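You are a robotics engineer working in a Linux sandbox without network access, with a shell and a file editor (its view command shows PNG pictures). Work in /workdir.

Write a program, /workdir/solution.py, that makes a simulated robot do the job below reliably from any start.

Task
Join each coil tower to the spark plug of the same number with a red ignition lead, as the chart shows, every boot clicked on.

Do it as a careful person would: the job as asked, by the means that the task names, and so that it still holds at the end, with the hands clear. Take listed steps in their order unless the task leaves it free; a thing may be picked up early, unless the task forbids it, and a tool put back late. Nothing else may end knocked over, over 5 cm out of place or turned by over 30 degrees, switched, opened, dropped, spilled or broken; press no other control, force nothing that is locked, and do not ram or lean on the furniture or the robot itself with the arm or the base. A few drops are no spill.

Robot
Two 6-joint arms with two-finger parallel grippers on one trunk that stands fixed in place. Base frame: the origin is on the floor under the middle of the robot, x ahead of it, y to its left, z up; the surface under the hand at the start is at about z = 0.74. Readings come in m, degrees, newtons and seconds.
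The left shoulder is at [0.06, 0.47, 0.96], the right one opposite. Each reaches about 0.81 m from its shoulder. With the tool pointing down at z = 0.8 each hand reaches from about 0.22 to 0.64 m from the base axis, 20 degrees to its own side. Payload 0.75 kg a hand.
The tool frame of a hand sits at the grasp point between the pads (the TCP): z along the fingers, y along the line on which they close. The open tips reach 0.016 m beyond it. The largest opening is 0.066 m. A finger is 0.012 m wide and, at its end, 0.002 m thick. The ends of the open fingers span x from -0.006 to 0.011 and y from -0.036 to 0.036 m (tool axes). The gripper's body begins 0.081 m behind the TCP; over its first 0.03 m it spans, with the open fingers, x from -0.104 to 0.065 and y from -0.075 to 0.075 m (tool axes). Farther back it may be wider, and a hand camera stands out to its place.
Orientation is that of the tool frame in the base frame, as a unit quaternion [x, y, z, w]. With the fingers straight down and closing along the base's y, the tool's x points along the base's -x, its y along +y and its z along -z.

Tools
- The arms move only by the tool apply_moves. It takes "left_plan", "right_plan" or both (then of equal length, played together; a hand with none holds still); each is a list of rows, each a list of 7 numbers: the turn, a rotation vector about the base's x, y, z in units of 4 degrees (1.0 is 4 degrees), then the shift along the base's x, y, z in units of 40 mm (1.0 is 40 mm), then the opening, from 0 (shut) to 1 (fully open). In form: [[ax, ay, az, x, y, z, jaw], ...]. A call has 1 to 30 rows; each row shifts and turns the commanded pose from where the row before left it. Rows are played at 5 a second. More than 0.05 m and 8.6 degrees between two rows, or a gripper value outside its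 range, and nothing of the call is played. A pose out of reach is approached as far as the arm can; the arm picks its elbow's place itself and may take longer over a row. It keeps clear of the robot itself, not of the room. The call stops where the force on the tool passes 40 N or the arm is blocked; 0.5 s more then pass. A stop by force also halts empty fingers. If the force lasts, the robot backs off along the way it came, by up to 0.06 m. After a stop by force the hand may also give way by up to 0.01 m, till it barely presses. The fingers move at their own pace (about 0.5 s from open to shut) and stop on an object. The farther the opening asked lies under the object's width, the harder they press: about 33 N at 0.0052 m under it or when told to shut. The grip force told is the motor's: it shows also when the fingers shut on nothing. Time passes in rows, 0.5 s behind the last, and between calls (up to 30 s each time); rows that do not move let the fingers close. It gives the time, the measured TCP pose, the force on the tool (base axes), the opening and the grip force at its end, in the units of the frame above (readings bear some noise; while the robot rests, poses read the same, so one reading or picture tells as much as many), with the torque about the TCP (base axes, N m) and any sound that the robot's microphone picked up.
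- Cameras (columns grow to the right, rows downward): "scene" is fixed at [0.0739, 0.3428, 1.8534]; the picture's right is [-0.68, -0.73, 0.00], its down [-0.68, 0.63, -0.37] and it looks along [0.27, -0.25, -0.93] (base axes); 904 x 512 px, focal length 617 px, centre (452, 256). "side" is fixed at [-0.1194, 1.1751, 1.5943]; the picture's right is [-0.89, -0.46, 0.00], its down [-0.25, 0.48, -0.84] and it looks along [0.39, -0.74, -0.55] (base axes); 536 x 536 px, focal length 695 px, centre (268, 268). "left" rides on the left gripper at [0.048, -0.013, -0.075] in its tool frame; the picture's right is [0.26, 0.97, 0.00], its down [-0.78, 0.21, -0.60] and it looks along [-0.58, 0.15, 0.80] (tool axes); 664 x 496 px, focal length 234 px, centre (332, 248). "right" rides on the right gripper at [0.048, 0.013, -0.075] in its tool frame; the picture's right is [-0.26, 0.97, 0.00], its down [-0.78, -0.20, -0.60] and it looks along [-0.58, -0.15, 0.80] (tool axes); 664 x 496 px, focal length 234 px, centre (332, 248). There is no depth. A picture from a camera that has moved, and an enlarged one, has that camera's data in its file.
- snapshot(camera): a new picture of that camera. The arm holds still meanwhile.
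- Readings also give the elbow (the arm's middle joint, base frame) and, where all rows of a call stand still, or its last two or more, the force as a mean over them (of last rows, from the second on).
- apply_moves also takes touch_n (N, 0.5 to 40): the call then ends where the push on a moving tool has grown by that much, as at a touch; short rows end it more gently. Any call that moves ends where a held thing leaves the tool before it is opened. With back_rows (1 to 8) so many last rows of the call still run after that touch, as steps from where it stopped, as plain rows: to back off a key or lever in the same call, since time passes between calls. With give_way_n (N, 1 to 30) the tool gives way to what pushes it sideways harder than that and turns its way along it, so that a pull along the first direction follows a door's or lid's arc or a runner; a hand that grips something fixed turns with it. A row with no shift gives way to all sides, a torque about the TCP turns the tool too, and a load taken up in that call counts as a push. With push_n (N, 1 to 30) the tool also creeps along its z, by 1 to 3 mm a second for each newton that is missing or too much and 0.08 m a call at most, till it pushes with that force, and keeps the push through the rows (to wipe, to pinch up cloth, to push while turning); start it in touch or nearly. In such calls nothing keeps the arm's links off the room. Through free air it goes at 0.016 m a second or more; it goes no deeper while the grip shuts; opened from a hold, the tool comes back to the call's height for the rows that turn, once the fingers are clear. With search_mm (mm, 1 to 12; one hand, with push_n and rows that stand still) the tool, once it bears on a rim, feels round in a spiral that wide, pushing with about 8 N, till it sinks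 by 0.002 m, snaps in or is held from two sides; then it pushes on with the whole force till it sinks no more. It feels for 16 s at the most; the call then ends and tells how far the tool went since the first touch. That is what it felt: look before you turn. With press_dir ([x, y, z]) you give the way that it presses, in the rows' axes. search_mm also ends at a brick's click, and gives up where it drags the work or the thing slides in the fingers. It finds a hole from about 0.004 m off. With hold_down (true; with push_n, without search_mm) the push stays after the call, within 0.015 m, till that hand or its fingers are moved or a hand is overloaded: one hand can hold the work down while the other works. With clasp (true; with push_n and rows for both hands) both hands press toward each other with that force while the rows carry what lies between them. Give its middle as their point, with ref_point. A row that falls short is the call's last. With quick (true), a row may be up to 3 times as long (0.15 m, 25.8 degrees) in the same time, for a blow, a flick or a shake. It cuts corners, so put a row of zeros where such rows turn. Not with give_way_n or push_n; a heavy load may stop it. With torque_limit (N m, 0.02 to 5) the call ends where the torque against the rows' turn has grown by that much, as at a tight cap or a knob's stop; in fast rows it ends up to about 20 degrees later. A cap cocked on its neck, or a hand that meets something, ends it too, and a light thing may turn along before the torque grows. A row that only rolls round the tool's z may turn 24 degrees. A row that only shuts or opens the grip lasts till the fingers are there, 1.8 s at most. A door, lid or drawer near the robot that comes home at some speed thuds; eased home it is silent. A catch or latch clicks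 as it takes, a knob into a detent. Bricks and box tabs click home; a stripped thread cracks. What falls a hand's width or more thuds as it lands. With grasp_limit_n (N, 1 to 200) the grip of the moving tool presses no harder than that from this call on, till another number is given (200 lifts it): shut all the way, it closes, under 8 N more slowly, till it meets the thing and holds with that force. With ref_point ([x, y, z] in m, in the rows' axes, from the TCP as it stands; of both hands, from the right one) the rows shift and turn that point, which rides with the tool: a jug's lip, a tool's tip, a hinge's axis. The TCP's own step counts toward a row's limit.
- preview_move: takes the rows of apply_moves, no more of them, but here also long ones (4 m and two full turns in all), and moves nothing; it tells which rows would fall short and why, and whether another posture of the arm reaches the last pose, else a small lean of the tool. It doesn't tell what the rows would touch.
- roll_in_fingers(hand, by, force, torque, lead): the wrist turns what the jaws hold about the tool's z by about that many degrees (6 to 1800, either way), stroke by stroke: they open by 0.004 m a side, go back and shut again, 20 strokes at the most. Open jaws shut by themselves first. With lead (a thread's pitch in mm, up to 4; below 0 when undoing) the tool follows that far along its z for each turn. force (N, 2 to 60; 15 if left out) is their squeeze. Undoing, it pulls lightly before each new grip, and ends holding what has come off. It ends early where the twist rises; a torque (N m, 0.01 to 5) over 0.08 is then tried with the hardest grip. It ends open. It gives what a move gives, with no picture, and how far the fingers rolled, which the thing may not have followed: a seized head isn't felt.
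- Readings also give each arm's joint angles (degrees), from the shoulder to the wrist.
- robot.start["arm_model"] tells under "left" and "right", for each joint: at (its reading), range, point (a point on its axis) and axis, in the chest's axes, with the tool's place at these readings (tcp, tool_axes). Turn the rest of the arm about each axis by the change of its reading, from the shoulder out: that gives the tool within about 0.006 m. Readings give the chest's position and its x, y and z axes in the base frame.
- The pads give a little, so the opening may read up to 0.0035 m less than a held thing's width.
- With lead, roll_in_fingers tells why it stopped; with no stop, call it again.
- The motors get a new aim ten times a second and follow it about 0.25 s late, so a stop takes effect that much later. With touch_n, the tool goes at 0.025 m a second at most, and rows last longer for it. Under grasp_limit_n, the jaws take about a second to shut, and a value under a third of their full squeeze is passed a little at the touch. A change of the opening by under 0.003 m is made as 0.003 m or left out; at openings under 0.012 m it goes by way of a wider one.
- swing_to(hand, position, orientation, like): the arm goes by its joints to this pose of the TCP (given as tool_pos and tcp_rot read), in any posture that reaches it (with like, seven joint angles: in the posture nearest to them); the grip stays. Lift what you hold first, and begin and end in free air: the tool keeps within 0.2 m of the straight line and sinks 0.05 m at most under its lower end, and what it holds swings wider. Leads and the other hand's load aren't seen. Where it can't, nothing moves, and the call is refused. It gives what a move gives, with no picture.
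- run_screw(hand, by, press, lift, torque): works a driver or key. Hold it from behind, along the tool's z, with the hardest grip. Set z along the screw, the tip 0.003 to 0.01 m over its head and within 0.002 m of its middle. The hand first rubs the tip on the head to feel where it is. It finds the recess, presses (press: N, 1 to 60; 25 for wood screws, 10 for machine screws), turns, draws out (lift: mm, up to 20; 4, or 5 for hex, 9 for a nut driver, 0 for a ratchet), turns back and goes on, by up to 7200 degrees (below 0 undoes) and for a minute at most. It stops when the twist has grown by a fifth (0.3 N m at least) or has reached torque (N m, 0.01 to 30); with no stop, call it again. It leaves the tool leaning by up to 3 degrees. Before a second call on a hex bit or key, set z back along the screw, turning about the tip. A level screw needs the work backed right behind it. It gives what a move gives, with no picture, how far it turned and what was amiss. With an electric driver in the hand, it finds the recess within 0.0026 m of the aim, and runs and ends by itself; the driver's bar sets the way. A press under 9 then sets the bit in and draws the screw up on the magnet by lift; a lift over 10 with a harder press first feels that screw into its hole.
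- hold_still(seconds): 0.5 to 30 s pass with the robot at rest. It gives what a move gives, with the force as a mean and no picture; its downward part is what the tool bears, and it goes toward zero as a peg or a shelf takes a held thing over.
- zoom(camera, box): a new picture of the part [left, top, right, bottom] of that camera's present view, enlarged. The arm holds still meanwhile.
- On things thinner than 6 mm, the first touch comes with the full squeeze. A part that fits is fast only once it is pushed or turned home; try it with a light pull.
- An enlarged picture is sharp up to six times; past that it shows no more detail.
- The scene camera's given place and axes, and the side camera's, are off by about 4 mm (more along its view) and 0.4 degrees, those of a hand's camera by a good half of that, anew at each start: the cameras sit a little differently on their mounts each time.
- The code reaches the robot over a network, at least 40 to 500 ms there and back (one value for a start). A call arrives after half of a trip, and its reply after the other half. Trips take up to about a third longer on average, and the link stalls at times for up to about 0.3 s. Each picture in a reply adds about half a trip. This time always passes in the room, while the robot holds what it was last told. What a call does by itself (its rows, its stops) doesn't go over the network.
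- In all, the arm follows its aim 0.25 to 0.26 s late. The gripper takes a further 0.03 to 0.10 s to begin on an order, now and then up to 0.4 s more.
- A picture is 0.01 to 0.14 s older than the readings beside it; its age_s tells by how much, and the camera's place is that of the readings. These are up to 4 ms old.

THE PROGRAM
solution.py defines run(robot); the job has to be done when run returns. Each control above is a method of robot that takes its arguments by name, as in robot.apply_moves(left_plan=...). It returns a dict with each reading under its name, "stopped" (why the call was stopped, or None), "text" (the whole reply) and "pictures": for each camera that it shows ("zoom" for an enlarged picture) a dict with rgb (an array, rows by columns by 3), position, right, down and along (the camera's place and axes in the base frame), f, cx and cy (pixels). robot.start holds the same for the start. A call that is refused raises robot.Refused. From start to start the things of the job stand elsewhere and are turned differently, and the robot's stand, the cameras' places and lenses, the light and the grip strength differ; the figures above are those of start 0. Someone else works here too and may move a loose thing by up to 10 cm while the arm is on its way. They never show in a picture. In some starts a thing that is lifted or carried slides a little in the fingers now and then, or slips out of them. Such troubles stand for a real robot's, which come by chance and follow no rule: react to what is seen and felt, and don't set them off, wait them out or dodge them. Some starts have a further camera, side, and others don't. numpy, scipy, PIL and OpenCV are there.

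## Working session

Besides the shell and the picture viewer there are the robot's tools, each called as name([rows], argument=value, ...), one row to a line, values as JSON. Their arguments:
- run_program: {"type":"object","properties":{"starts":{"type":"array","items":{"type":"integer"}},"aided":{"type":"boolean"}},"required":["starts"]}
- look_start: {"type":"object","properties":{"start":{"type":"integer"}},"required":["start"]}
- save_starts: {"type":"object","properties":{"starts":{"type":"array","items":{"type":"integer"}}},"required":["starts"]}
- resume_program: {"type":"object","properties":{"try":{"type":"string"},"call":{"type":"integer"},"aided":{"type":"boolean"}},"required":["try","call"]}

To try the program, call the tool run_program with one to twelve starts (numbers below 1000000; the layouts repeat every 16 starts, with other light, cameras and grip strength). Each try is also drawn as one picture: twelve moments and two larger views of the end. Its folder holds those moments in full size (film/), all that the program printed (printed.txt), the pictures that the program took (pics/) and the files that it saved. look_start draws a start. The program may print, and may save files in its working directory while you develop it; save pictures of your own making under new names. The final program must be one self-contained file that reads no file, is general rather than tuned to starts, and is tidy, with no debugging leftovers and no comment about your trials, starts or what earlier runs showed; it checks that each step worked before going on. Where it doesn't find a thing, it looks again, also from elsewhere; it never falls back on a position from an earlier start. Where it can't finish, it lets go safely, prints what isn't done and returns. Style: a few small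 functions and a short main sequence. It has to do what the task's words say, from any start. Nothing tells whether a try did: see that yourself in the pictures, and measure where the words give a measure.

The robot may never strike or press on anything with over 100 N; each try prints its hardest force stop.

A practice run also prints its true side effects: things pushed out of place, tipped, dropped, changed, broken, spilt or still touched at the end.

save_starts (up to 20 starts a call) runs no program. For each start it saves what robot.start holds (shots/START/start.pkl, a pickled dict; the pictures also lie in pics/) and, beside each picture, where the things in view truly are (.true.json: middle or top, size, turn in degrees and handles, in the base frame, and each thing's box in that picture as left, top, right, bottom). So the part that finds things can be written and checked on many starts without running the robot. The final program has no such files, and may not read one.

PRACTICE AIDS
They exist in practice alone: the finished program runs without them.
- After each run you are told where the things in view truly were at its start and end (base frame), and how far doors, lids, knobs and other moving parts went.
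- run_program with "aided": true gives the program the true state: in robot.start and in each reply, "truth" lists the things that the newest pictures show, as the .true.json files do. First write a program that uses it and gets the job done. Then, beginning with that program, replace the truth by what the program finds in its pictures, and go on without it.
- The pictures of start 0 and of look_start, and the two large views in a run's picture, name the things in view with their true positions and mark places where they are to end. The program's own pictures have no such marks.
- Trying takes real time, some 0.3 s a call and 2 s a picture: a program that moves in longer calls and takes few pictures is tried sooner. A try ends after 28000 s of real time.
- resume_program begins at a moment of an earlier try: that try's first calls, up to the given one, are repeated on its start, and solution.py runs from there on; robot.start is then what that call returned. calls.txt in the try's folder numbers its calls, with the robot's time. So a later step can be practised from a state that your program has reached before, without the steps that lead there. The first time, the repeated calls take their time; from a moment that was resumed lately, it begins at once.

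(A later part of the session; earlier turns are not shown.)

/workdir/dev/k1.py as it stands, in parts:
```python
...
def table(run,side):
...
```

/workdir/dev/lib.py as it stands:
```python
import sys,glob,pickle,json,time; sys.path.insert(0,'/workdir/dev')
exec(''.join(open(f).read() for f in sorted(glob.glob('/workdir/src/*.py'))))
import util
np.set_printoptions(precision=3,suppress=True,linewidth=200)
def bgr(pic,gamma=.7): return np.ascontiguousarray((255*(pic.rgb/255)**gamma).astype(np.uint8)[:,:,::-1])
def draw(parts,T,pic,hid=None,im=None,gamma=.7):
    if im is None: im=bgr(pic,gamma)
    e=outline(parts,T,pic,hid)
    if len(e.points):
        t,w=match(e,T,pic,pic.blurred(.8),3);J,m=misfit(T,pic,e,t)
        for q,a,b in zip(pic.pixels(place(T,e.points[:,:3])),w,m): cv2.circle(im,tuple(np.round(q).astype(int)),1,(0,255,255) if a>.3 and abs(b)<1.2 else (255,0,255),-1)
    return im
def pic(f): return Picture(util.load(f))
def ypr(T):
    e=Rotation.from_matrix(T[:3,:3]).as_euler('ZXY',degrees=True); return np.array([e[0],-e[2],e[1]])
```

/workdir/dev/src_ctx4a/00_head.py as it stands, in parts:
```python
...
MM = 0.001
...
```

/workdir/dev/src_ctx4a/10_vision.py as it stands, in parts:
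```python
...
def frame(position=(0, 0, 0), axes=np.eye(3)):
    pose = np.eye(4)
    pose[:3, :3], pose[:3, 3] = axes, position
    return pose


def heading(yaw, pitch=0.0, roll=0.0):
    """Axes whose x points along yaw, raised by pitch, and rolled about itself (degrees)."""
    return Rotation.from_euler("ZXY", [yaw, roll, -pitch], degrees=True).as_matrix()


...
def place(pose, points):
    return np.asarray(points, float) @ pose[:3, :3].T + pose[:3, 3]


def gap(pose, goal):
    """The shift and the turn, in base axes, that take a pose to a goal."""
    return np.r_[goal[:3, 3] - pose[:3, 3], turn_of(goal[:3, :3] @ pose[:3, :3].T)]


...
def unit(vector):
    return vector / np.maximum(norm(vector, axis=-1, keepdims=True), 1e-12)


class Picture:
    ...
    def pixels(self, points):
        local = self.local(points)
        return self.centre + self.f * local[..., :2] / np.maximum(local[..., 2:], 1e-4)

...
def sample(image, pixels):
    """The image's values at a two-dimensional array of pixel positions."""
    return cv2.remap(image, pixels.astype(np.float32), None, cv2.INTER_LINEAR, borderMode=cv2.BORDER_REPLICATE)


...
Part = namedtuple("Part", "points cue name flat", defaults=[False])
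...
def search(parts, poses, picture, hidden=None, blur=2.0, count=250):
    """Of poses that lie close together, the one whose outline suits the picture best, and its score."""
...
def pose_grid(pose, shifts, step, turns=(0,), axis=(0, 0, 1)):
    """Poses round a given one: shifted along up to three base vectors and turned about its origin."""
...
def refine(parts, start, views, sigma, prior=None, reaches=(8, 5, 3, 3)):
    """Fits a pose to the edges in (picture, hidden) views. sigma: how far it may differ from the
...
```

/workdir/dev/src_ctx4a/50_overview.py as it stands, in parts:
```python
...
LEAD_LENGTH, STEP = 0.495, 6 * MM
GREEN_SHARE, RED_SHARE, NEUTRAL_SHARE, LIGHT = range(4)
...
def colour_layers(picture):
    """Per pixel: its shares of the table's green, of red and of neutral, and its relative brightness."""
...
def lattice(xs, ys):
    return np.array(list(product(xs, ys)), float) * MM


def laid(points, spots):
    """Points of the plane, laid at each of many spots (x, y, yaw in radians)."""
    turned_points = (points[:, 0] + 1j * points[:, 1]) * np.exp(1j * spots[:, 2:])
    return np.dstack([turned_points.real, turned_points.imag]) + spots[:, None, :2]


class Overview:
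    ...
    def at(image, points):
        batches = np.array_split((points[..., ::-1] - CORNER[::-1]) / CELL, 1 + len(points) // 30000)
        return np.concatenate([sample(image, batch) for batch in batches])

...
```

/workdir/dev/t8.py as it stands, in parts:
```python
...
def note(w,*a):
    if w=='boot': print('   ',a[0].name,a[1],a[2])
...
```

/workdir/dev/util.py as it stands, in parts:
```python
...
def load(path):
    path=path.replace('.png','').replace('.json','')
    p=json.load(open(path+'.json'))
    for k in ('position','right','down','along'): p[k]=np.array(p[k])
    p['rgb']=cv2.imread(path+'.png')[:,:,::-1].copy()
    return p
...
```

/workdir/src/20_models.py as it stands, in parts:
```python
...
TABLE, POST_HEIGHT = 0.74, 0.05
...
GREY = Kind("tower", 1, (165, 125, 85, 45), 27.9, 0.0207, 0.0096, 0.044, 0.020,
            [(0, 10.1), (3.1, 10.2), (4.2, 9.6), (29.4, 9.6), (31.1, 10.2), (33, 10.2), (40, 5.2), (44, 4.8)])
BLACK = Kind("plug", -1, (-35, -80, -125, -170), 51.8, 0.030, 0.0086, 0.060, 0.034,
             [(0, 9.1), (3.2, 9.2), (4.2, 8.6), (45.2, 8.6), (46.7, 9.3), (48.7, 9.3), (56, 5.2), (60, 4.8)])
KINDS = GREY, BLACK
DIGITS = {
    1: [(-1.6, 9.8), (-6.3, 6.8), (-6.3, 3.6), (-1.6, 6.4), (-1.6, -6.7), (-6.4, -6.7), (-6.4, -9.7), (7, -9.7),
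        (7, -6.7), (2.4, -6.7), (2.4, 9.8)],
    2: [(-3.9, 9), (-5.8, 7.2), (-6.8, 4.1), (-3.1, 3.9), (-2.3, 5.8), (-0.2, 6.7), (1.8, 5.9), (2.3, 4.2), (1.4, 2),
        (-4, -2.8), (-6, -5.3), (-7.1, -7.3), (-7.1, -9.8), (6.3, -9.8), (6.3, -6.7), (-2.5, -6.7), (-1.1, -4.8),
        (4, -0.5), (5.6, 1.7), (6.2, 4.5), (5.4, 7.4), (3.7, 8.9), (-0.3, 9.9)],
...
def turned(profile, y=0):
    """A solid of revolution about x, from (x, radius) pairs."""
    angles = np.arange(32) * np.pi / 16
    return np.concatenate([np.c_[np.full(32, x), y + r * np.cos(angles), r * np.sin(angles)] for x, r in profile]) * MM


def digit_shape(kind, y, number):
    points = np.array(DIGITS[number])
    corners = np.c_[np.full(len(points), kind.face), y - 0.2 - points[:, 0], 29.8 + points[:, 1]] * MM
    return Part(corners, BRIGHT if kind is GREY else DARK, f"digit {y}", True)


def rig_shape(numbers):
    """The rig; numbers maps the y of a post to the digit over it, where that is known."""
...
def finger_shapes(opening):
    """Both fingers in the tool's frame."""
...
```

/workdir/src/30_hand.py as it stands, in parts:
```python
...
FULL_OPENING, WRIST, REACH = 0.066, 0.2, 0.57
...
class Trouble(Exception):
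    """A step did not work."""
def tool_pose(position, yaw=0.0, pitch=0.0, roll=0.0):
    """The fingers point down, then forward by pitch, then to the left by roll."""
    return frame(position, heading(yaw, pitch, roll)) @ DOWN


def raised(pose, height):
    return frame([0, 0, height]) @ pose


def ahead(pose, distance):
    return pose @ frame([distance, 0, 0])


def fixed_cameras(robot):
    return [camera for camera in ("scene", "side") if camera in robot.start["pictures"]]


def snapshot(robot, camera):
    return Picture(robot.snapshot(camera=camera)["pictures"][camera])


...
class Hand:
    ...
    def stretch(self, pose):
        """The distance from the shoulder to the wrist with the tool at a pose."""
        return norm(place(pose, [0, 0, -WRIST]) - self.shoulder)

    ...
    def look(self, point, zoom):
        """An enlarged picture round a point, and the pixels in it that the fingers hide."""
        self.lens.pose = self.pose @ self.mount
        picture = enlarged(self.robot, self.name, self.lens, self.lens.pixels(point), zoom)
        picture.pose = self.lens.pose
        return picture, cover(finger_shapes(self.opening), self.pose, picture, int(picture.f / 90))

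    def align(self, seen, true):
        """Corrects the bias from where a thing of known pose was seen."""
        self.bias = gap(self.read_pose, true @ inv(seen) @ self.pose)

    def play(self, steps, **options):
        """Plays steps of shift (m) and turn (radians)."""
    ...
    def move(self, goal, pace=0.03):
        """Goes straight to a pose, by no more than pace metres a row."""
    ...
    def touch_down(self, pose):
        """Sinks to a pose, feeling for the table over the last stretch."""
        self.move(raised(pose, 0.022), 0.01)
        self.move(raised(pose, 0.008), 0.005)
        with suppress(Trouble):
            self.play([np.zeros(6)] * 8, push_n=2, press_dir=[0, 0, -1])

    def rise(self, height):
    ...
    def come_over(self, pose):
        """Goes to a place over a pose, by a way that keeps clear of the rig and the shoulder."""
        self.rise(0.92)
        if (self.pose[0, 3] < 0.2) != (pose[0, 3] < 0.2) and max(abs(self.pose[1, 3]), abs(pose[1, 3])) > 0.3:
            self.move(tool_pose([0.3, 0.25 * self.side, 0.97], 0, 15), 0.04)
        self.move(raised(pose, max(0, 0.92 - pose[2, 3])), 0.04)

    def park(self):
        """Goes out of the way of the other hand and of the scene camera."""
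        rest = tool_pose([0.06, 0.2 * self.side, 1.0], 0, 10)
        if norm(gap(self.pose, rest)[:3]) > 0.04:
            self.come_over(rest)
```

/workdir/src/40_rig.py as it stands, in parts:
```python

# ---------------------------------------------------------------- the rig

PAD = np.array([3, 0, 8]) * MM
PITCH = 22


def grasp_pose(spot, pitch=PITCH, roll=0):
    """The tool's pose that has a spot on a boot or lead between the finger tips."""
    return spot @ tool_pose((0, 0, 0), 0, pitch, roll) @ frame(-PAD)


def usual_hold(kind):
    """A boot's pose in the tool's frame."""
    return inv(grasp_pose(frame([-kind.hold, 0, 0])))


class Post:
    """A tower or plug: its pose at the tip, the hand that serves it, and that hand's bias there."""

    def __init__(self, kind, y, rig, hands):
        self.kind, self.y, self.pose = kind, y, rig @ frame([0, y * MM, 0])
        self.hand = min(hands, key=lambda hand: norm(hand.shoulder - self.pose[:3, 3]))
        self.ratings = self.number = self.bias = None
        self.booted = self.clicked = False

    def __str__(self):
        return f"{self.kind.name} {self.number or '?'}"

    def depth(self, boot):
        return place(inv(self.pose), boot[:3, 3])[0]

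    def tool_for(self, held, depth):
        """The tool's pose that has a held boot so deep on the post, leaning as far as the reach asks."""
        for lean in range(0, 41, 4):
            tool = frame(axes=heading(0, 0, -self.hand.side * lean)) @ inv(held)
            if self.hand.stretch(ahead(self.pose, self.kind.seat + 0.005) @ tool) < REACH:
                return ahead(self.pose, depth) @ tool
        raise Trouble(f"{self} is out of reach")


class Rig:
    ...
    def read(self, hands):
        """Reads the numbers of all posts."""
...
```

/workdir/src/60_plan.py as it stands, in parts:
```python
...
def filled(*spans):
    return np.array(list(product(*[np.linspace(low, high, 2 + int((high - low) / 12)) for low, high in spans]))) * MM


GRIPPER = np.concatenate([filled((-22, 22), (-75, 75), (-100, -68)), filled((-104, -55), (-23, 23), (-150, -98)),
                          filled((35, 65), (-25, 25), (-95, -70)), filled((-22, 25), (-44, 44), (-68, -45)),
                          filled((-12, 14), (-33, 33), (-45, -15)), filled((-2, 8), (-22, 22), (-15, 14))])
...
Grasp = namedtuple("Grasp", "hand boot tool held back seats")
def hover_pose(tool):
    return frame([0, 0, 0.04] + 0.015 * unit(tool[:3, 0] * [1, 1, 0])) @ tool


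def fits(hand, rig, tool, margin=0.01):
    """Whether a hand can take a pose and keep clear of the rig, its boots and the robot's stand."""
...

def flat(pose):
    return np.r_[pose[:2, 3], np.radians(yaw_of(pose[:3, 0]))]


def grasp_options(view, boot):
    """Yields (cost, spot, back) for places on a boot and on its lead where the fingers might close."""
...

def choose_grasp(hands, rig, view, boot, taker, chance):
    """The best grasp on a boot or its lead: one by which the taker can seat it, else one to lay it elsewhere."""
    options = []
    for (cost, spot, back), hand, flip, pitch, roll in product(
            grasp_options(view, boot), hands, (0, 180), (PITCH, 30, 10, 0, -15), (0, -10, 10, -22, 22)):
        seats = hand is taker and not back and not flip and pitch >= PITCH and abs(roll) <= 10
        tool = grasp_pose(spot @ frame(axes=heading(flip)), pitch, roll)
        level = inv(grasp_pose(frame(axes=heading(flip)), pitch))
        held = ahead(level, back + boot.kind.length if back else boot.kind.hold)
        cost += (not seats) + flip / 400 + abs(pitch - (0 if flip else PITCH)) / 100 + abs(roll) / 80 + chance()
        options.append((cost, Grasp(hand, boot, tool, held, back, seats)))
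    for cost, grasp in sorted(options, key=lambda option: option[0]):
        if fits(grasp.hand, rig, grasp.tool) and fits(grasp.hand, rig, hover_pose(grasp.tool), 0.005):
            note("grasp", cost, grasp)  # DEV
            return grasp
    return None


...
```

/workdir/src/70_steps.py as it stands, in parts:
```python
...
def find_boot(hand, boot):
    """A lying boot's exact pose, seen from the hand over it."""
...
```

View /workdir/pics/m.png

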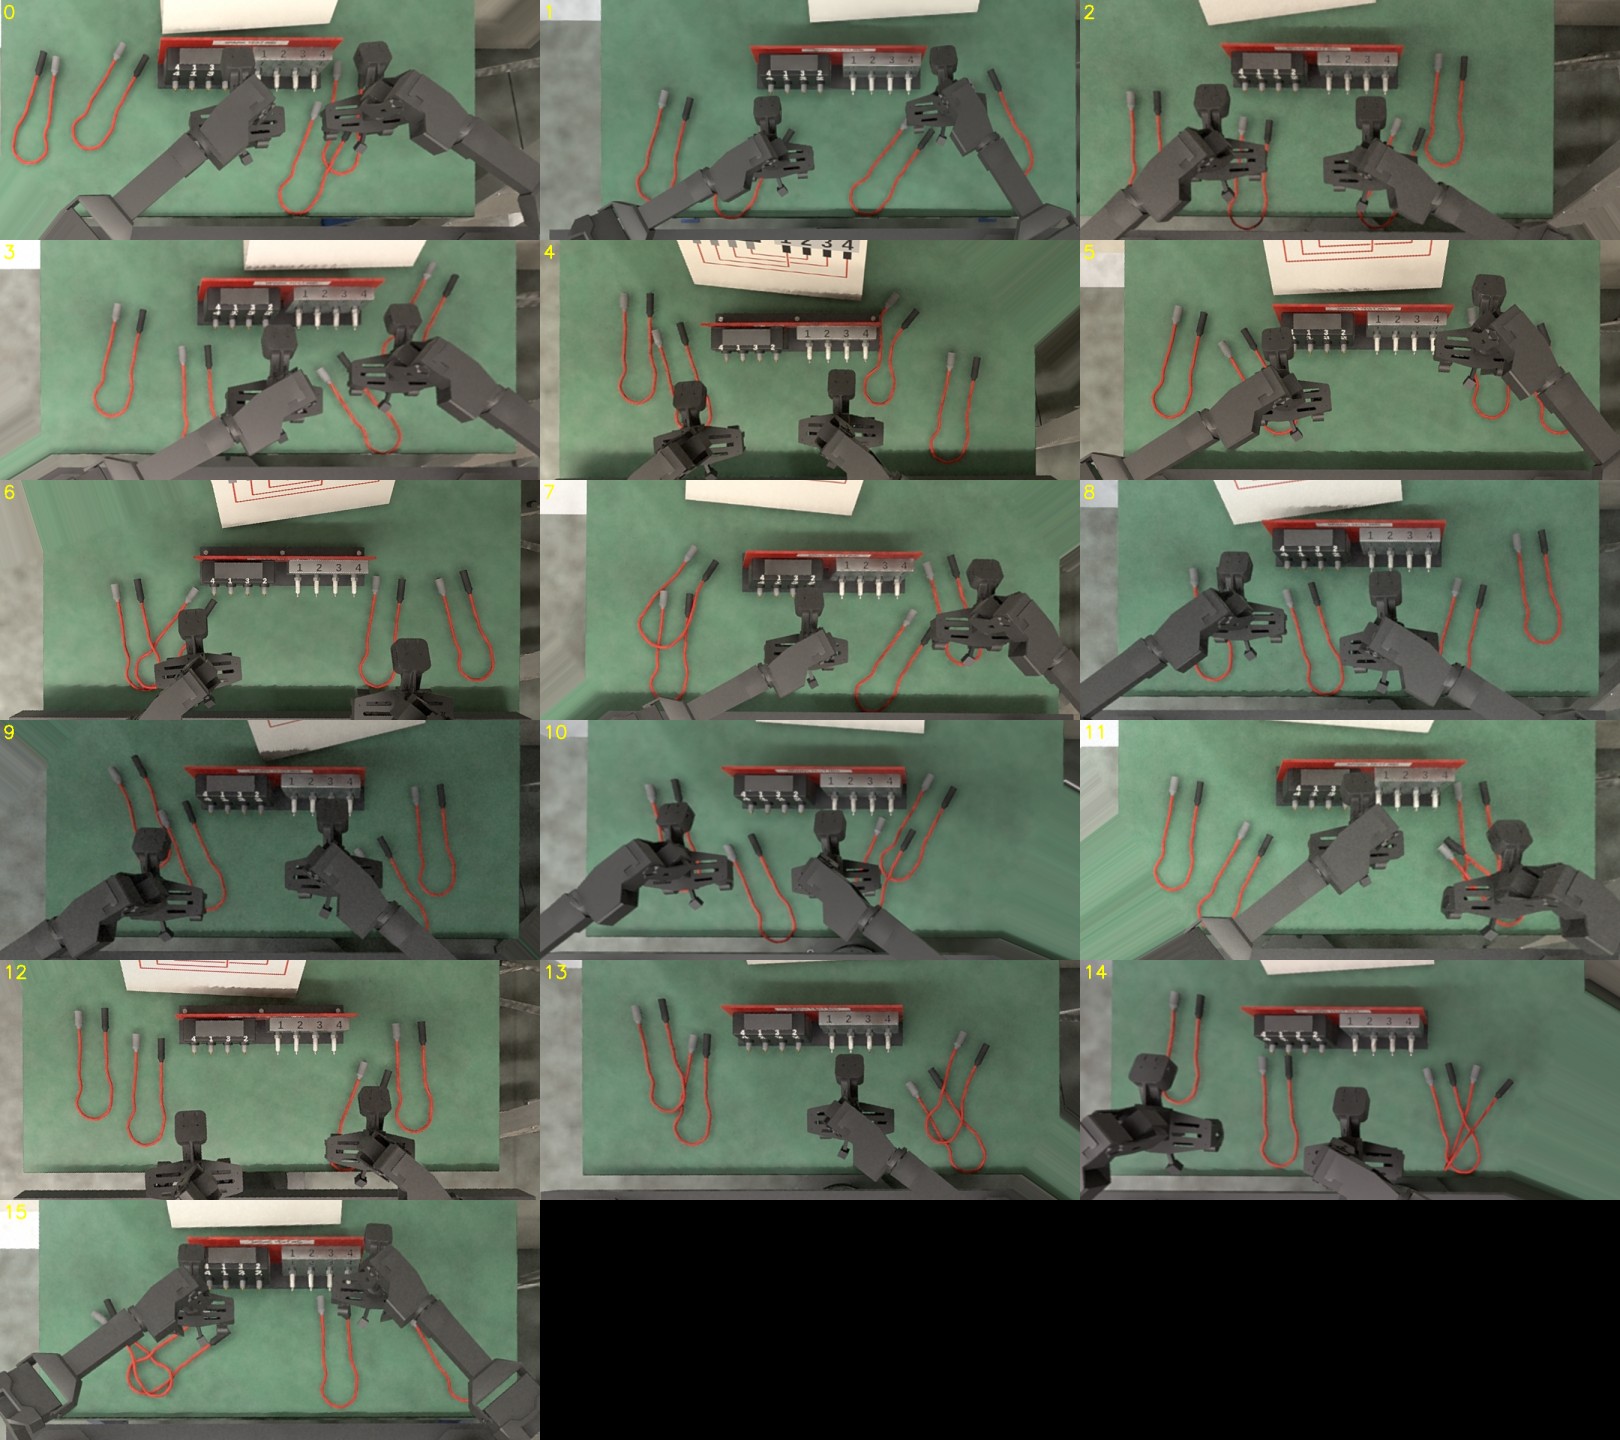

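```bash
cd /workdir && for s in 32 36 38 41; do echo == $s; awk '/^grasp .*seats True/{h=$2} /^aim/{a=$3" "$4} / snap/{print h,a,$0}' runs/026_start$s/trace.txt | cut -c1-150; done; python3 -c "
import pickle,numpy as np
r=pickle.load(open('dev/rigs.pkl','rb'))
for s in range(16): print(s,np.round(r[s][:2,3],3),end='; ')"; grep -n "^sight" runs/026_start41/trace.txt | cut -c1-190; sed -n 1,200p runs/026_start41/trace.txt | grep -A18 -m2 "^aim" | cut -c1-140
```

```text
== 32
left tower 2   push 83 24 [22.2 -0.7  0.5] [-0.8  0.3 -0.2] [-25.4   2.6  -1.6] 0.0188 snap
right plug 2   push 126 30 [32.4  1.  -0.3] [ 0.4  0.7 11.7] [-28.3 -10.2  -1.5] 0.0172 snap
left tower 1   push 189 24 [20.3 -0.8  0.1] [-0.1  0.5  0.1] [-23.7   2.4  -0.6] 0.0188 snap
left plug 1   push 232 30 [30.2 -2.1  1.4] [-0.5  0.7 -3.9] [-27.2   8.6  -3.7] 0.0168 snap
right plug 3   push 296 26 [30.   1.3  0.4] [0.1 0.3 4.3] [-27.3  -5.3  -2.3] 0.0172 snap
left tower 3   push 336 24 [19.8 -0.5  0.4] [-0.2  0.5 -0.5] [-23.7   1.3  -1.7] 0.0188 snap
right plug 4   push 402 28 [32.6  1.6 -0.6] [0.7 0.5 0.2] [-29.4  -4.9  -2.4] 0.0168 snap
== 36
left tower 1   push 114 26 [19.1 -0.4  0.1] [ 0.   0.2 -0.3] [-23.    1.1  -3.6] 0.0194 snap
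right plug 1   push 154 24 [28.4 -0.3  1.7] [-0.   0.5  0.3] [-24.5  -8.2   1.2] 0.0166 snap
left tower 2   push 216 22 [20.2 -0.7 -0.6] [-0.1  0.2 -0.2] [-25.5   6.    0.3] 0.0187 snap
right plug 2   push 257 26 [29.5 -0.3 -0.3] [0.4 0.1 0. ] [-24.7  -7.1  -0.9] 0.0169 snap
right plug 3   push 321 26 [31.5  0.1 -0.1] [-0.1 -0.1  0.1] [-28.4  -5.9  -0.7] 0.0169 snap
left tower 3   push 362 26 [20.8 -0.4 -0. ] [ 0.1  0.1 -0.3] [-29.2   5.2  -1.2] 0.0191 snap
left tower 4   push 425 24 [20.9 -0.2 -0.4] [-0.4  0.3 -0.5] [-21.6   0.6  -3. ] 0.0187 snap
right plug 4   push 465 24 [29.6 -0.2 -0. ] [0.1 0.2 0.1] [-23.9  -1.6   0.8] 0.0169 snap
== 38
right plug 2   push 107 28 [28.4  2.8 -0.7] [0.7 0.3 0.3] [-24.1  -0.2  -4.9] 0.0169 snap
left tower 2   push 189 16 [21.3  0.5 -0.3] [ 0.2  0.2 -0.1] [-16.4   4.   -2.1] 0.0187 snap
right plug 1   push 230 26 [31.8  2.6  1.5] [ 0.7  0.3 -0.1] [-24.   -3.5  -1.3] 0.0169 snap
left tower 1   push 270 24 [21.5  0.5 -0.2] [ 0.1  0.  -0.2] [-23.4   1.3  -3.1] 0.0195 snap
left tower 3   push 419 18 [20.8  1.2 -0.2] [ 0.3  0.1 -0.2] [-19.3   4.   -1.1] 0.0192 snap
right plug 3   push 461 28 [29.1  3.  -1.2] [0.2 0.5 0.1] [-25.3  -1.1  -3.9] 0.0169 snap
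left tower 4   push 519 14 [19.7  0.5  0.5] [ 0.1  0.2 -0.1] [-15.2   3.    0.3] 0.0187 snap
== 41
right plug 2   push 84 26 [31.3 -1.2  0.4] [-0.1 -0.2  0. ] [-24.   -2.   -1.7] 0.017 snap
left tower 2   push 119 14 [19.5  0.5 -0.3] [ -0.    0.1 -11.9] [-15.3   2.7   0.3] 0.0189 snap
left tower 3   push 176 16 [19.7  0.3 -0.1] [ 0.3 -0.2  0.4] [-20.5   6.2   0.6] 0.0187 snap
right plug 3   push 215 22 [29.5 -0.9  0.5] [0.1 0.1 0.1] [-22.9  -1.6   2.3] 0.017 snap
right plug 1   push 280 26 [32.2 -1.1  1.5] [ 0.3  0.7 -0. ] [-27.4  -7.1  -1.2] 0.017 snap
left tower 1   push 316 16 [20.8  0.4 -0.2] [-0.6  0.  -0.1] [-21.    5.4   1.3] 0.019 snap
0 [0.505 0.076]; 1 [ 0.504 -0.072]; 2 [0.507 0.085]; 3 [ 0.514 -0.024]; 4 [0.447 0.031]; 5 [ 0.453 -0.031]; 6 [ 0.46  -0.031]; 7 [ 0.445 -0.034]; 8 [ 0.51  -0.023]; 9 [ 0.501 -0.032]; 10 [ 0.505 -0.036]; 11 [ 0.512 -0.022]; 12 [0.515 0.021]; 13 [ 0.512 -0.027]; 14 [0.505 0.011]; 15 [ 0.506 -0.022]; 1:sight 1 165 0.65 [3.9 3.5 1.3] [0.4 0.8 0.3] [0.27 0.27 0.23 0.99] [0. 0. 0.] [0. 0. 0.] [-0.9 22.3 -0.3]
2:sight 2 125 0.67 [0.2 0.1 0.3] [-0.2  0.1 -0.1] [0.99 0.49 0.43 0.22] [-3.6 -2.9 -0.3] [-0.3  0.8 -0.4] [ 0.2 22.2  0.5]
3:sight 3 85 0.66 [-0.4  0.4  0.3] [ 0.1  0.  -0. ] [0.41 0.8  0.99 0.35] [-3.8 -3.3 -0.6] [-0.3  0.9 -0.2] [ 0.6 22.   0.2]
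4:sight 4 45 0.63 [-0.3 -0.2 -0.9] [ 0.1 -0.2  0.1] [0.47 0.99 0.68 0.33] [-3.4 -3.6 -0.9] [-0.2  0.9 -0.3] [ -0.1  22.2 -12.1]
5:sight 5 -170 0.71 [ 1.9 14.3  4.1] [1.7 1.8 0.4] [0.24 0.17 0.26 0.94] [0. 0. 0.] [0. 0. 0.] [ 0.5 22.  -0.4]
6:sight 6 -125 0.66 [-0.9  0.7  0.3] [0.  0.  0.1] [0.41 0.68 0.95 0.26] [ -1.7 -12.   -1.6] [-0.5  1.8 -1.7] [-0.3 22.1  0.1]
7:sight 7 -80 0.69 [ 0.  -0.7  0.1] [-0.1 -0.   0. ] [0.49 0.96 0.66 0.19] [ -0.8 -12.7  -1.9] [-0.5  1.8 -1.7] [-0.1 22.2 -0.1]
8:sight 8 -35 0.78 [-0.3 -0.4  0.1] [-0.1  0.3  0. ] [0.91 0.37 0.31 0.11] [ -0.8 -12.   -2.1] [-0.6  1.8 -1.6] [-0.1 22.3 -0.3]
aim 13 plug 2 0.74 [-1.3  1.6 -0.3] [ 0.2 -0.3 -0. ]
  push 72 2 [ 7.8 -2.3  0.3] [-0.3 -0.2  0.3] [-4.1 -3.4  0.8] 0.017 
  push 73 4 [ 9.8 -1.   0.7] [-0.  -0.1  0.1] [-6.1 -2.9  0.3] 0.017 
  push 74 6 [12.  -0.7  0.6] [ 0.1 -0.1  0.2] [-5.4 -1.  -0.7] 0.017 
  push 75 8 [14.3 -0.4  0.7] [ 0.3 -0.1  0.2] [-6.4 -0.6 -0.2] 0.017 
  push 76 10 [17.7 -0.2  0.7] [ 0.1 -0.1  0.2] [-11.2  -2.5   0.3] 0.017 
  push 77 12 [21.  -0.7  0.7] [ 0.2 -0.   0.2] [-9.8 -1.9  0.2] 0.017 
  push 78 14 [23.4 -0.6  0.4] [ 0.3 -0.1  0. ] [-17.   -2.7   0.8] 0.017 
  push 79 16 [24.3 -0.5  0.6] [ 0.1 -0.1 -0. ] [-21.   -5.5   2.1] 0.017 
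  push 80 18 [24.8 -0.7  0.3] [ 0.1 -0.5 -0. ] [-22.8  -5.7   2.5] 0.017 
  push 81 20 [25.  -0.8  0.3] [-0.2 -0.5  0.1] [-25.9  -6.6   0.6] 0.017 
  push 82 22 [25.3 -0.8  0.3] [-0.  -0.6  0.1] [-23.9  -3.    2.3] 0.017 
  push 83 24 [27.8 -1.   0.5] [-0.3 -0.4  0.2] [-25.6  -4.6   0.7] 0.017 
  push 84 26 [31.3 -1.2  0.4] [-0.1 -0.2  0. ] [-24.   -2.   -1.7] 0.017 snap
  push 85 28 [32.8 -1.   0.3] [-0.1 -0.3 -0.1] [-30.5  -6.3   0.4] 0.017 
  push 86 0 [32.8 -0.2  0.2] [-0.2 -0.3  0.1] [-6.3 -3.4  7.6] 0.017 

VIEW 14 call 95 t None t1.00 t1.00 p1.00 p1.00 t1.00 t1.00 p1.00 views 4 chk +1.00
partner 15 [55.9 84.4  3.4 60.5] totals [70.5 99.   0.  75.  56.6] len 0.498
--
aim 18 tower 2 0.56 [ 0.2 -0.1 -0.2] [ 0. -0. -0.]
  push 113 2 [8.4 0.7 0.3] [  0.    0.1 -12.3] [-6.   5.3 -0.1] 0.0189 
  push 114 4 [10.7  0.3 -0. ] [ -0.   -0.1 -12. ] [-10.5   7.6   2.1] 0.0189 
  push 115 6 [13.2  0.3  0.1] [ -0.2   0.1 -12.1] [-10.5   5.    1. ] 0.0189 
  push 116 8 [15.5  0.3  0.1] [  0.1  -0.  -11.8] [-16.1   8.2   3.8] 0.0189 
  push 117 10 [16.3  0.2 -0.1] [ -0.1  -0.1 -11.5] [-21.2  10.9   4.3] 0.0189 
  push 118 12 [16.5  0.3 -0.2] [  0.1  -0.2 -11.6] [-22.5  10.7   3.4] 0.0189 
  push 119 14 [19.5  0.5 -0.3] [ -0.    0.1 -11.9] [-15.3   2.7   0.3] 0.0189 snap
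  push 120 16 [20.7  0.2  0.1] [ -0.1   0.2 -12. ] [-22.4   8.7   1.4] 0.0189 
  push 121 0 [20.6  0.3  0.1] [  0.1  -0.1 -11.8] [-1.2  1.2  4.8] 0.0189 

VIEW 19 call 130 t None t1.00 t1.00 p1.00 p1.00 t1.00 p1.00 views 4 chk +1.00 +1.00
grasp right tower cost 1.0 seats False back 0 [ 0.431 -0.222] [30. 22.  0.] stretch 0.352
lying 20 0.82 0.92 [-2.6 -1.5  1. ] [-1.8 -0.6 -0. ]
down 136 [ 0.5 -0.3 -1.6] [-0.1 -0.4 -0. ] z 0.7581 w 0.036 [-4.5 -2.1  5.7]
lifted 138  z 0.8226 w 0.0187 [-1.1 -0.4 -3.7]

VIEW 21 call 151 t None t1.00 p1.00 t1.00 p1.00 t1.00 p0.99 views 4 chk +1.00 +1.00
grasp left tower cost 0.0 seats True back 0 [0.352 0.049] [15. 22.  0.] stretch 0.489
```

```bash
cd /workdir && cat > /tmp/c.py <<'E'
exec(open('/workdir/dev/lib.py').read())
import re
for run in sorted(glob.glob('runs/026*')):
    log,st=pickle.load(open(run+'/log.pkl','rb')); tr=open(run+'/trace.txt').read().split('\nVIEW')[1:]
    print(run)
    blocks=[(int(re.search(r'call (\d+)',b).group(1)),re.search(r'grasp (\w+) (\w+) .*seats (\w+) back (\S+) \[(.*?)\] \[(.*?)\]',b)) for b in tr]
    for (c,m),(c2,m2) in zip(blocks,blocks[1:]):
        if m and m2 and m.group(3)=='False' and m.group(4)=='0':
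            h=m.group(1)
            for i in range(c,c2):
                n,kw,r=log[i]
                if n=='apply_moves' and f'{h}_plan' in kw and abs(kw[f'{h}_plan'][0][6]-0.032/0.066)<1e-3 and len(kw[f'{h}_plan'])==1:
                    T=frame(r[f'{h}_tool_pos'],Rotation.from_quat(r[f'{h}_tcp_rot']).as_matrix()); kind=GREY if m.group(2)=='tower' else BLACK
                    B=T@usual_hold(kind)
                    print(' ',h,m.group(2),'from',m.group(5),'laid',B[:2,3],ypr(B)[0].round(),'-> next',m2.group(1),m2.group(2),m2.group(5),m2.group(6))
# clearance of gripper over booted neighbours
for pitch in (22,30):
  for lean in (20,24,28,30,32,36):
    held=inv(grasp_pose(frame([-0.02,0,0]),pitch)); T=frame(axes=heading(0,0,-lean))@inv(held); P=place(T,GRIPPER); m=np.abs(P[:,1])>.028
    i=P[m][:,2].argmin(); print(pitch,lean,(P[m][i]*1000).round())
E
python3 /tmp/c.py
```

```text
runs/026_start32
  right tower from  0.494 -0.124 laid [ 0.439 -0.01 ] -5.0 -> next left tower 0.442 0.007 15. 22.  0.
  right tower from  0.596 -0.174 laid [0.455 0.052] -5.0 -> next left tower 0.459 0.069 15. 22.  0.
  left plug from 0.612 0.31  laid [ 0.434 -0.054] -4.0 -> next right plug  0.431 -0.056 -22.5  22.    0. 
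  left plug from 0.624 0.565 laid [ 0.391 -0.083] -3.0 -> next right plug  0.387 -0.088 -22.5  22.    0. 
  right tower from 0.259 0.12  laid [0.259 0.107] 104.0 -> next right tower 0.238 0.068 127.5  22.    0. 
  right tower from 0.238 0.068 laid [0.442 0.081] 10.0 -> next right tower 0.436 0.063 75. 10.  0.
  right tower from  0.218 -0.08  laid [ 0.379 -0.071] -35.0 -> next right tower 0.418 0.002  99.  -0. -22.
runs/026_start36
  right tower from  0.531 -0.29  laid [ 0.398 -0.031] 2.0 -> next left tower  0.405 -0.022  22.5  30.  -10. 
  right tower from  0.454 -0.203 laid [0.397 0.035] 3.0 -> next left tower 0.397 0.034 15. 22.  0.
  left plug from 0.555 0.315 laid [ 0.399 -0.128] -5.0 -> next right plug  0.392 -0.136 -22.5  22.    0. 
  left plug from 0.631 0.39  laid [ 0.351 -0.141] -5.0 -> next left tower 0.303 0.121 45. 22.  0.
runs/026_start38
  left plug from 0.453 0.154 laid [0.403 0.009] -4.0 -> next left plug 0.412 0.006 -37.5  22.    0. 
  left plug from 0.412 0.006 laid [ 0.368 -0.051] -4.0 -> next right plug  0.373 -0.057 -52.5  22.   10. 
  left tower from 0.474 0.219 laid [0.434 0.087] -4.0 -> next left tower 0.447 0.116 22.5 22.   0. 
  right tower from  0.543 -0.368 laid [0.339 0.114] 0.0 -> next left plug  0.21  -0.034 178.5  10.    0. 
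  left plug from 0.264 0.012 laid [ 0.356 -0.158] -5.0 -> next left tower 0.395 0.118 22.5 30.   0. 
  right tower from  0.504 -0.402 laid [0.355 0.103] 1.0 -> next left tower 0.349 0.132 30. 22.  0.
  right plug from  0.272 -0.215 laid [ 0.367 -0.191] 0.0 -> next right plug  0.375 -0.159 -60.  22.  -0.
runs/026_start41
  right tower from  0.431 -0.222 laid [0.349 0.059] 2.0 -> next left tower 0.352 0.049 15. 22.  0.
  left plug from 0.661 0.338 laid [ 0.474 -0.048] -0.0 -> next right plug  0.47 -0.05 -7.5 22.   0. 
22 20 [-39.  37.   5.]
22 24 [-39.  37.   2.]
22 28 [-39.  37.  -0.]
22 30 [-39.  37.  -2.]
22 32 [-39.  37.  -3.]
22 36 [-39.  37.  -5.]
30 20 [-41.  36.   2.]
30 24 [-41.  36.  -0.]
30 28 [-41.  36.  -3.]
30 30 [-41.  36.  -4.]
30 32 [-41.  36.  -5.]
30 36 [-41.  35.  -8.]
```

```bash
cd /workdir && cp -r src dev/src_ctx5a && cat > /tmp/d.py <<'E'
exec(open('/workdir/dev/lib.py').read())
from scipy.spatial import ConvexHull
def dense(P):
    i,j=np.triu_indices(len(P),1); t=np.linspace(0,1,12)[:,None,None]
    return (P[i]*t+P[j]*(1-t)).reshape(-1,3)
rail=filled((-22, 22), (-75, 75), (-100, -68)); cam=filled((35, 65), (-25, 25), (-95, -70))
for kind,pitchy in ((GREY,.04),(BLACK,.045)):
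 for pitch in (22,30):
  for lean in (16,20,24,28,32,36):
    held=inv(grasp_pose(frame([-kind.hold,0,0]),pitch)); T=frame(axes=heading(0,0,-lean))@inv(held); out=[]
    for op in (0.019,0.032):
        P=place(T,np.concatenate([dense(p.points) for p in finger_shapes(op)]))
        out.append(min(np.hypot(P[:,1]-s*pitchy,P[:,2]).min() for s in (-1,1))-kind.radius)
    out+= [place(T,rail)[:,2].min()-.01, place(T,cam)[:,2].min()-.01]
    print(kind.name,pitch,lean,(np.array(out)*1000).round())
E
python3 /tmp/d.py
```

```text
tower 22 16 [ 6. -0. 30. 30.]
tower 22 20 [ 4. -2. 24. 28.]
tower 22 24 [ 2. -4. 17. 25.]
tower 22 28 [-0. -6. 11. 22.]
tower 22 32 [-3. -8.  4. 18.]
tower 22 36 [-5. -8. -3. 15.]
tower 30 16 [ 4. -1. 23. 18.]
tower 30 20 [ 2. -3. 17. 16.]
tower 30 24 [ 0. -6. 11. 13.]
tower 30 28 [-2. -7.  5. 11.]
tower 30 32 [-4. -9. -2.  8.]
tower 30 36 [-7. -8. -9.  5.]
plug 22 16 [10.  5. 30. 30.]
plug 22 20 [ 8.  2. 24. 28.]
plug 22 24 [ 6.  0. 17. 25.]
plug 22 28 [ 3. -2. 11. 22.]
plug 22 32 [ 1. -5.  4. 18.]
plug 22 36 [-2. -7. -3. 15.]
plug 30 16 [ 9.  3. 23. 18.]
plug 30 20 [ 7.  1. 17. 16.]
plug 30 24 [ 4. -2. 11. 13.]
plug 30 28 [ 2. -4.  5. 11.]
plug 30 32 [-1. -7. -2.  8.]
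plug 30 36 [-4. -8. -9.  5.]
```

```bash
cd /workdir
python3 - <<'E'
import re
def sub(f,a,b,n=1):
    s=open(f).read(); assert s.count(a)>=1,(f,a); open(f,'w').write(s.replace(a,b) if n==0 else s.replace(a,b,n))
f='src/30_hand.py'
sub(f,'''        """Sinks to a pose, feeling for the table over the last stretch."""
        self.move(raised(pose, 0.022), 0.01)
        self.move(raised(pose, 0.008), 0.005)
        with suppress(Trouble):
            self.play([np.zeros(6)] * 8, push_n=2, press_dir=[0, 0, -1])
''','''        """Sinks to a pose; where that is on the table, it feels its way over the last stretch."""
        self.move(raised(pose, 0.022), 0.01)
        self.move(raised(pose, 0.008), 0.005)
        if pose[2, 3] > TABLE + 0.03:
            return self.move(raised(pose, -0.003), 0.004)
        with suppress(Trouble):
            self.play([np.zeros(6)] * 8, push_n=2, press_dir=[0, 0, -1])
''')
open('src/40_rig.py','w').write('''

# ---------------------------------------------------------------- the rig

PAD = np.array([3, 0, 8]) * MM
PITCH, FAR_PITCH, MOST_LEAN = 22, 30, 28


def grasp_pose(spot, pitch=PITCH, roll=0):
    """The tool's pose that has a spot on a boot or lead between the finger tips."""
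    return spot @ tool_pose((0, 0, 0), 0, pitch, roll) @ frame(-PAD)


def usual_hold(kind, pitch=PITCH):
    """A boot's pose in the tool's frame."""
    return inv(grasp_pose(frame([-kind.hold, 0, 0]), pitch))


def leaning(boot, lean, held):
    """The tool's pose that has a held boot at a pose, rolled about the boot's axis."""
    return boot @ frame(axes=heading(0, 0, lean)) @ inv(held)


class Post:
    """A tower or plug: its pose at the tip, the nearer hand, and the biases of the hands that reach it."""

    def __init__(self, kind, y, rig, hands):
        self.kind, self.y, self.pose = kind, y, rig @ frame([0, y * MM, 0])
        self.hand, self.biases = min(hands, key=self.distance), {}
        self.ratings = self.number = None
        self.booted = self.clicked = False

    def __str__(self):
        return f"{self.kind.name} {self.number or '?'}"

    def distance(self, hand):
        return norm(hand.shoulder - self.pose[:3, 3])

    def depth(self, boot):
        return place(inv(self.pose), boot[:3, 3])[0]

    def lean(self, hand, held):
        """How far a hand has to lean to press a held boot home."""
        home = ahead(self.pose, self.kind.seat + 0.005)
        return next((lean for lean in range(0, 40, 2)
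                     if hand.stretch(leaning(home, -hand.side * lean, held)) < REACH + lean * 0.4 * MM), 40)

    def tool_for(self, hand, held, depth):
        """The tool's pose that has a held boot so deep on the post."""
        return leaning(ahead(self.pose, depth), -hand.side * self.lean(hand, held), held)


class Rig:
    """The coil and the plugs on their stand."""

    def __init__(self):
        self.pose, self.posts = None, []

    def find(self, robot, hands):
        shape, middle = rig_shape({}), frame([0.5, 0, TABLE + POST_HEIGHT])
        poses = pose_grid(middle, [[0.14, 0, 0], [0, 0.2, 0]], 5 * MM, range(-16, 17, 2))
        for camera in fixed_cameras(robot):
            picture = snapshot(robot, camera)
            pose, score = search(shape, poses, picture, blur=2.5, count=150)
            if score > 0.5:
                self.pose = refine(shape, pose, [(picture, None)], [0.02, 0.02, MM, 0.2, 0.2, 5], None, (4, 3, 2, 2)).pose
                self.posts = [Post(kind, y, self.pose, hands) for kind in KINDS for y in kind.posts]
                return
        raise Trouble("the rig is not to be seen")

    def local(self, pose):
        return place(inv(self.pose), pose[:3, 3])

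    def shape(self):
        """The rig with the digits that have been read and the boots that are on."""
        boots = [Part(turned([(-50, 14), (post.kind.seat / MM, 11)], post.y), None, "boots") for post in self.posts if post.booted]
        return rig_shape({post.y: post.number for post in self.posts if post.number}) + boots

    def sight(self, hand, post, view):
        """Looks at a post as its boot will and learns the hand's bias there. Gives a rating for each digit."""
        for shift in ((0, 0, 0), (-0.015, 0.01, 0.01), (-0.01, -0.01, 0.02)):
            hand.move(frame(shift) @ view, 0.02)
            picture, hidden = hand.look(place(post.pose, [0.02, 0, 0.01]), 2)
            poses = pose_grid(post.pose, 0.03 * picture.pose[:3, :2].T, 1.5 * MM, (-4, 0, 4), picture.pose[:3, 2])
            pose, _ = search(self.shape(), poses @ inv(post.pose) @ self.pose, picture, hidden, picture.f / 150)
            fit = refine(self.shape(), pose, [(picture, hidden)], [0.02] * 3 + [5] * 3, None, (16, 12, 8, 5, 3))
            poses = pose_grid(fit.pose, 1.5 * MM * fit.pose[:3, 1:3].T, 0.5 * MM)
            ratings = {number: search([digit_shape(post.kind, post.y, number)], poses, picture, hidden)[1] for number in DIGITS}
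            note("sight", post.y, fit, ratings, picture, hidden, self, hand)  # DEV
            if fit.share > 0.4 and max(ratings.values()) > 0.5:
                hand.align(fit.pose, self.pose)
                post.biases[hand] = hand.bias
                return ratings
        return None

    def tour(self, hand):
        """Has a hand look at each post that it can reach."""
        hand.jaw = 1.0
        for index, post in enumerate(sorted(self.posts, key=lambda post: post.distance(hand))):
            held = usual_hold(post.kind, PITCH if hand is post.hand else FAR_PITCH)
            if index == 0:
                hand.come_over(post.tool_for(hand, held, -0.06))
            if hand is post.hand:
                post.ratings = self.sight(hand, post, raised(post.tool_for(hand, held, -0.04), 0.012))
            elif post.lean(hand, held) <= MOST_LEAN:
                self.sight(hand, post, raised(post.tool_for(hand, held, -0.04), 0.012))
        hand.park()

    def read(self, hands):
        """Reads the numbers of all posts."""
        for hand in hands:
            self.tour(hand)
        if not all(post.ratings for post in self.posts):
            raise Trouble("a number is not to be made out")
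        for kind in KINDS:
            posts = [post for post in self.posts if post.kind is kind]
            numbers = max(permutations(DIGITS), key=lambda order: sum(post.ratings[n] for post, n in zip(posts, order)))
            for post, number in zip(posts, numbers):
                post.number = number

    def check(self, robot):
        """Strikes off the boots in whose place the scene camera sees the table."""
        picture = snapshot(robot, "scene")
        neutral = colour_layers(picture)[..., NEUTRAL_SHARE].copy()
        for post in self.posts:
            points = place(post.pose, np.array([[(x, 0, 0) for x in (-14, -11, -8)]]) * MM)
            note("check", post, sample(neutral, picture.pixels(points)).mean())  # DEV
            if sample(neutral, picture.pixels(points)).mean() < 0.3:
                post.booted = post.clicked = False

    def bias_near(self, hand, pose):
        posts = [post for post in self.posts if post.hand is hand]
        return min(posts, key=lambda post: norm(gap(post.pose, pose)[:3])).biases[hand]

    def open_pairs(self):
        """The towers and plugs of like number that are not yet joined."""
        pairs = [{post.kind.name: post for post in self.posts if post.number == number} for number in DIGITS]
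        return [pair for pair in pairs if not all(post.booted for post in pair.values())]
''')

f='src/60_plan.py'
s=open(f).read()
s=s[:s.index('def choose_grasp')]+'''def choose_grasp(hands, rig, view, boot, post, chance):
    """The best grasp on a boot or its lead: one by which it can be seated on the post, else one to lay it elsewhere."""
    options = []
    for (cost, spot, back), hand, flip, pitch, roll in product(
            grasp_options(view, boot), hands, (0, 180), (PITCH, FAR_PITCH, 10, 0, -15), (0, -10, 10, -22, 22)):
        tool = grasp_pose(spot @ frame(axes=heading(flip)), pitch, roll)
        level = inv(grasp_pose(frame(axes=heading(flip)), pitch))
        held = ahead(level, back + boot.kind.length if back else boot.kind.hold)
        straight = post and hand in post.biases and not back and not flip and pitch >= PITCH and abs(roll) <= 10
        lean = post.lean(hand, held) / MOST_LEAN if straight else np.inf
        cost += 0.3 * lean ** 4 if lean <= 1 else 1.3
        cost += flip / 400 + abs(pitch - (0 if flip else PITCH)) / 100 + abs(roll) / 80 + chance()
        options.append((cost, Grasp(hand, boot, tool, held, back, lean <= 1)))
    for cost, grasp in sorted(options, key=lambda option: option[0]):
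        if fits(grasp.hand, rig, grasp.tool) and fits(grasp.hand, rig, hover_pose(grasp.tool), 0.005):
            note("grasp", cost, grasp)  # DEV
            return grasp
    raise Trouble("the boot is not to be had")


def choose_place(rig, view, grasp, post, anchor, chance):
    """The tool's pose for laying a boot where it lies free and a hand that serves its post can take it up.
    anchor is the post that holds the lead's other end, if any."""
    kind, giver, old = grasp.boot.kind, grasp.hand, grasp.boot.pose[:2, 3]
    taker = giver if grasp.back or giver in post.biases else post.hand
    points = np.array(list(product(np.arange(0.27, 0.5, 0.015), np.arange(-0.45, 0.46, 0.015))))
    if grasp.back:
        way = unit(old - points)
        spots = np.c_[points + way * (grasp.back + kind.length), np.arctan2(way[:, 1], way[:, 0])]
        costs = 10 * (grasp.back + kind.length + 0.06 - norm(old - points, axis=1)).clip(0)
    else:
        spots = np.c_[np.repeat(points + [kind.hold, 0], 7, 0), np.tile(np.radians(np.arange(-45, 46, 15)), len(points))]
        points = np.repeat(points, 7, 0)
        costs = 0.5 * np.abs(spots[:, 2] - np.radians(trailing_yaw(spots[:, 1] - old[1]))) + 8 * (0.44 - spots[:, 0]).clip(0)
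    for width, weight in ((24, 5), (40, 1.5)):
        ground = laid(lattice(np.linspace(-kind.length / MM - 5, 10, 12), np.linspace(-width, width, 13)), spots)
        costs += weight * (1 - view.at(view.layers, ground)[..., GREEN_SHARE].mean(1))
    costs += norm(spots[:, :2] - old, axis=1) * 0.5 + 20 * (0.08 - view.at(view.table, spots[:, None, :2])[:, 0]).clip(0)
    if anchor:
        costs += 30 * (norm(points - anchor.pose[:2, 3], axis=1) - 0.7 * (LEAD_LENGTH - grasp.back)).clip(0)
    fallback = None
    for x, y, yaw in spots[np.argsort(costs + [0.3 * chance() for _ in costs])]:
        boot = frame([x, y, TABLE + kind.radius], heading(np.degrees(yaw)))
        tools = (leaning(boot, lean, grasp.held) for lean in (0, -12, 12, -24, 24))
        tool = next((tool for tool in tools if fits(giver, rig, tool, 0.015)), None)
        if tool is not None and fits(taker, rig, boot @ inv(usual_hold(kind)), 0.025):
            return tool
        fallback = tool if fallback is None else fallback
    if fallback is None:
        raise Trouble("there is no room to lay the boot down")
    return fallback


def choose_lead(hands, rig, view, chance):
    """The next pair of posts, and the boot to begin with. The pairs are shared out so that few boots
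    have to change hands; those that do go early, but after what lies in front of the rig."""
    if not view.boots:
        raise Trouble("no loose boot is to be seen")
    pairs, sides = rig.open_pairs(), np.sort([boot.pose[1, 3] for boot in view.boots])
    givers = [hands[int(side.mean() < 0)] for side in np.array_split(np.repeat(sides, len(pairs)), len(pairs))]
    efforts = np.array([[max((hand not in post.biases) + post.distance(hand) ** 4 for post in pair.values())
                         for pair in pairs] for hand in givers])
    options = []
    for row, column in zip(*linear_sum_assignment(efforts)):
        for boot in view.boots:
            _, across, _ = rig.local(boot.pose)
            outward = givers[row].side * across
            if givers[row].side * boot.pose[1, 3] > -0.15:
                urgency = efforts[row, column] + 20 * max(0, 0.23 - abs(across)) - 0.2 * outward + chance()
                options.append((urgency, pairs[column], boot))
    return max(options, key=lambda option: option[0])[1:]
'''
s=s.replace('''    return frame([0, 0, 0.04] + 0.015''','''    return frame([0, 0, 0.055] + 0.015''')
s=s.replace('''def flat(pose):''','''def trailing_yaw(way):
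    """How far a boot is turned ahead on a way to the left, so that its lead trails and stays on the table."""
    return 40 * np.clip(way / 0.2, -1, 1)


def flat(pose):''')
open(f,'w').write(s)
E
sed -n '/^def choose_lead/,$p' src/60_plan.py | head -5
```

```text
def choose_lead(hands, rig, view, chance):
    """The next pair of posts, and the boot to begin with. The pairs are shared out so that few boots
    have to change hands; those that do go early, but after what lies in front of the rig."""
    if not view.boots:
        raise Trouble("no loose boot is to be seen")
```

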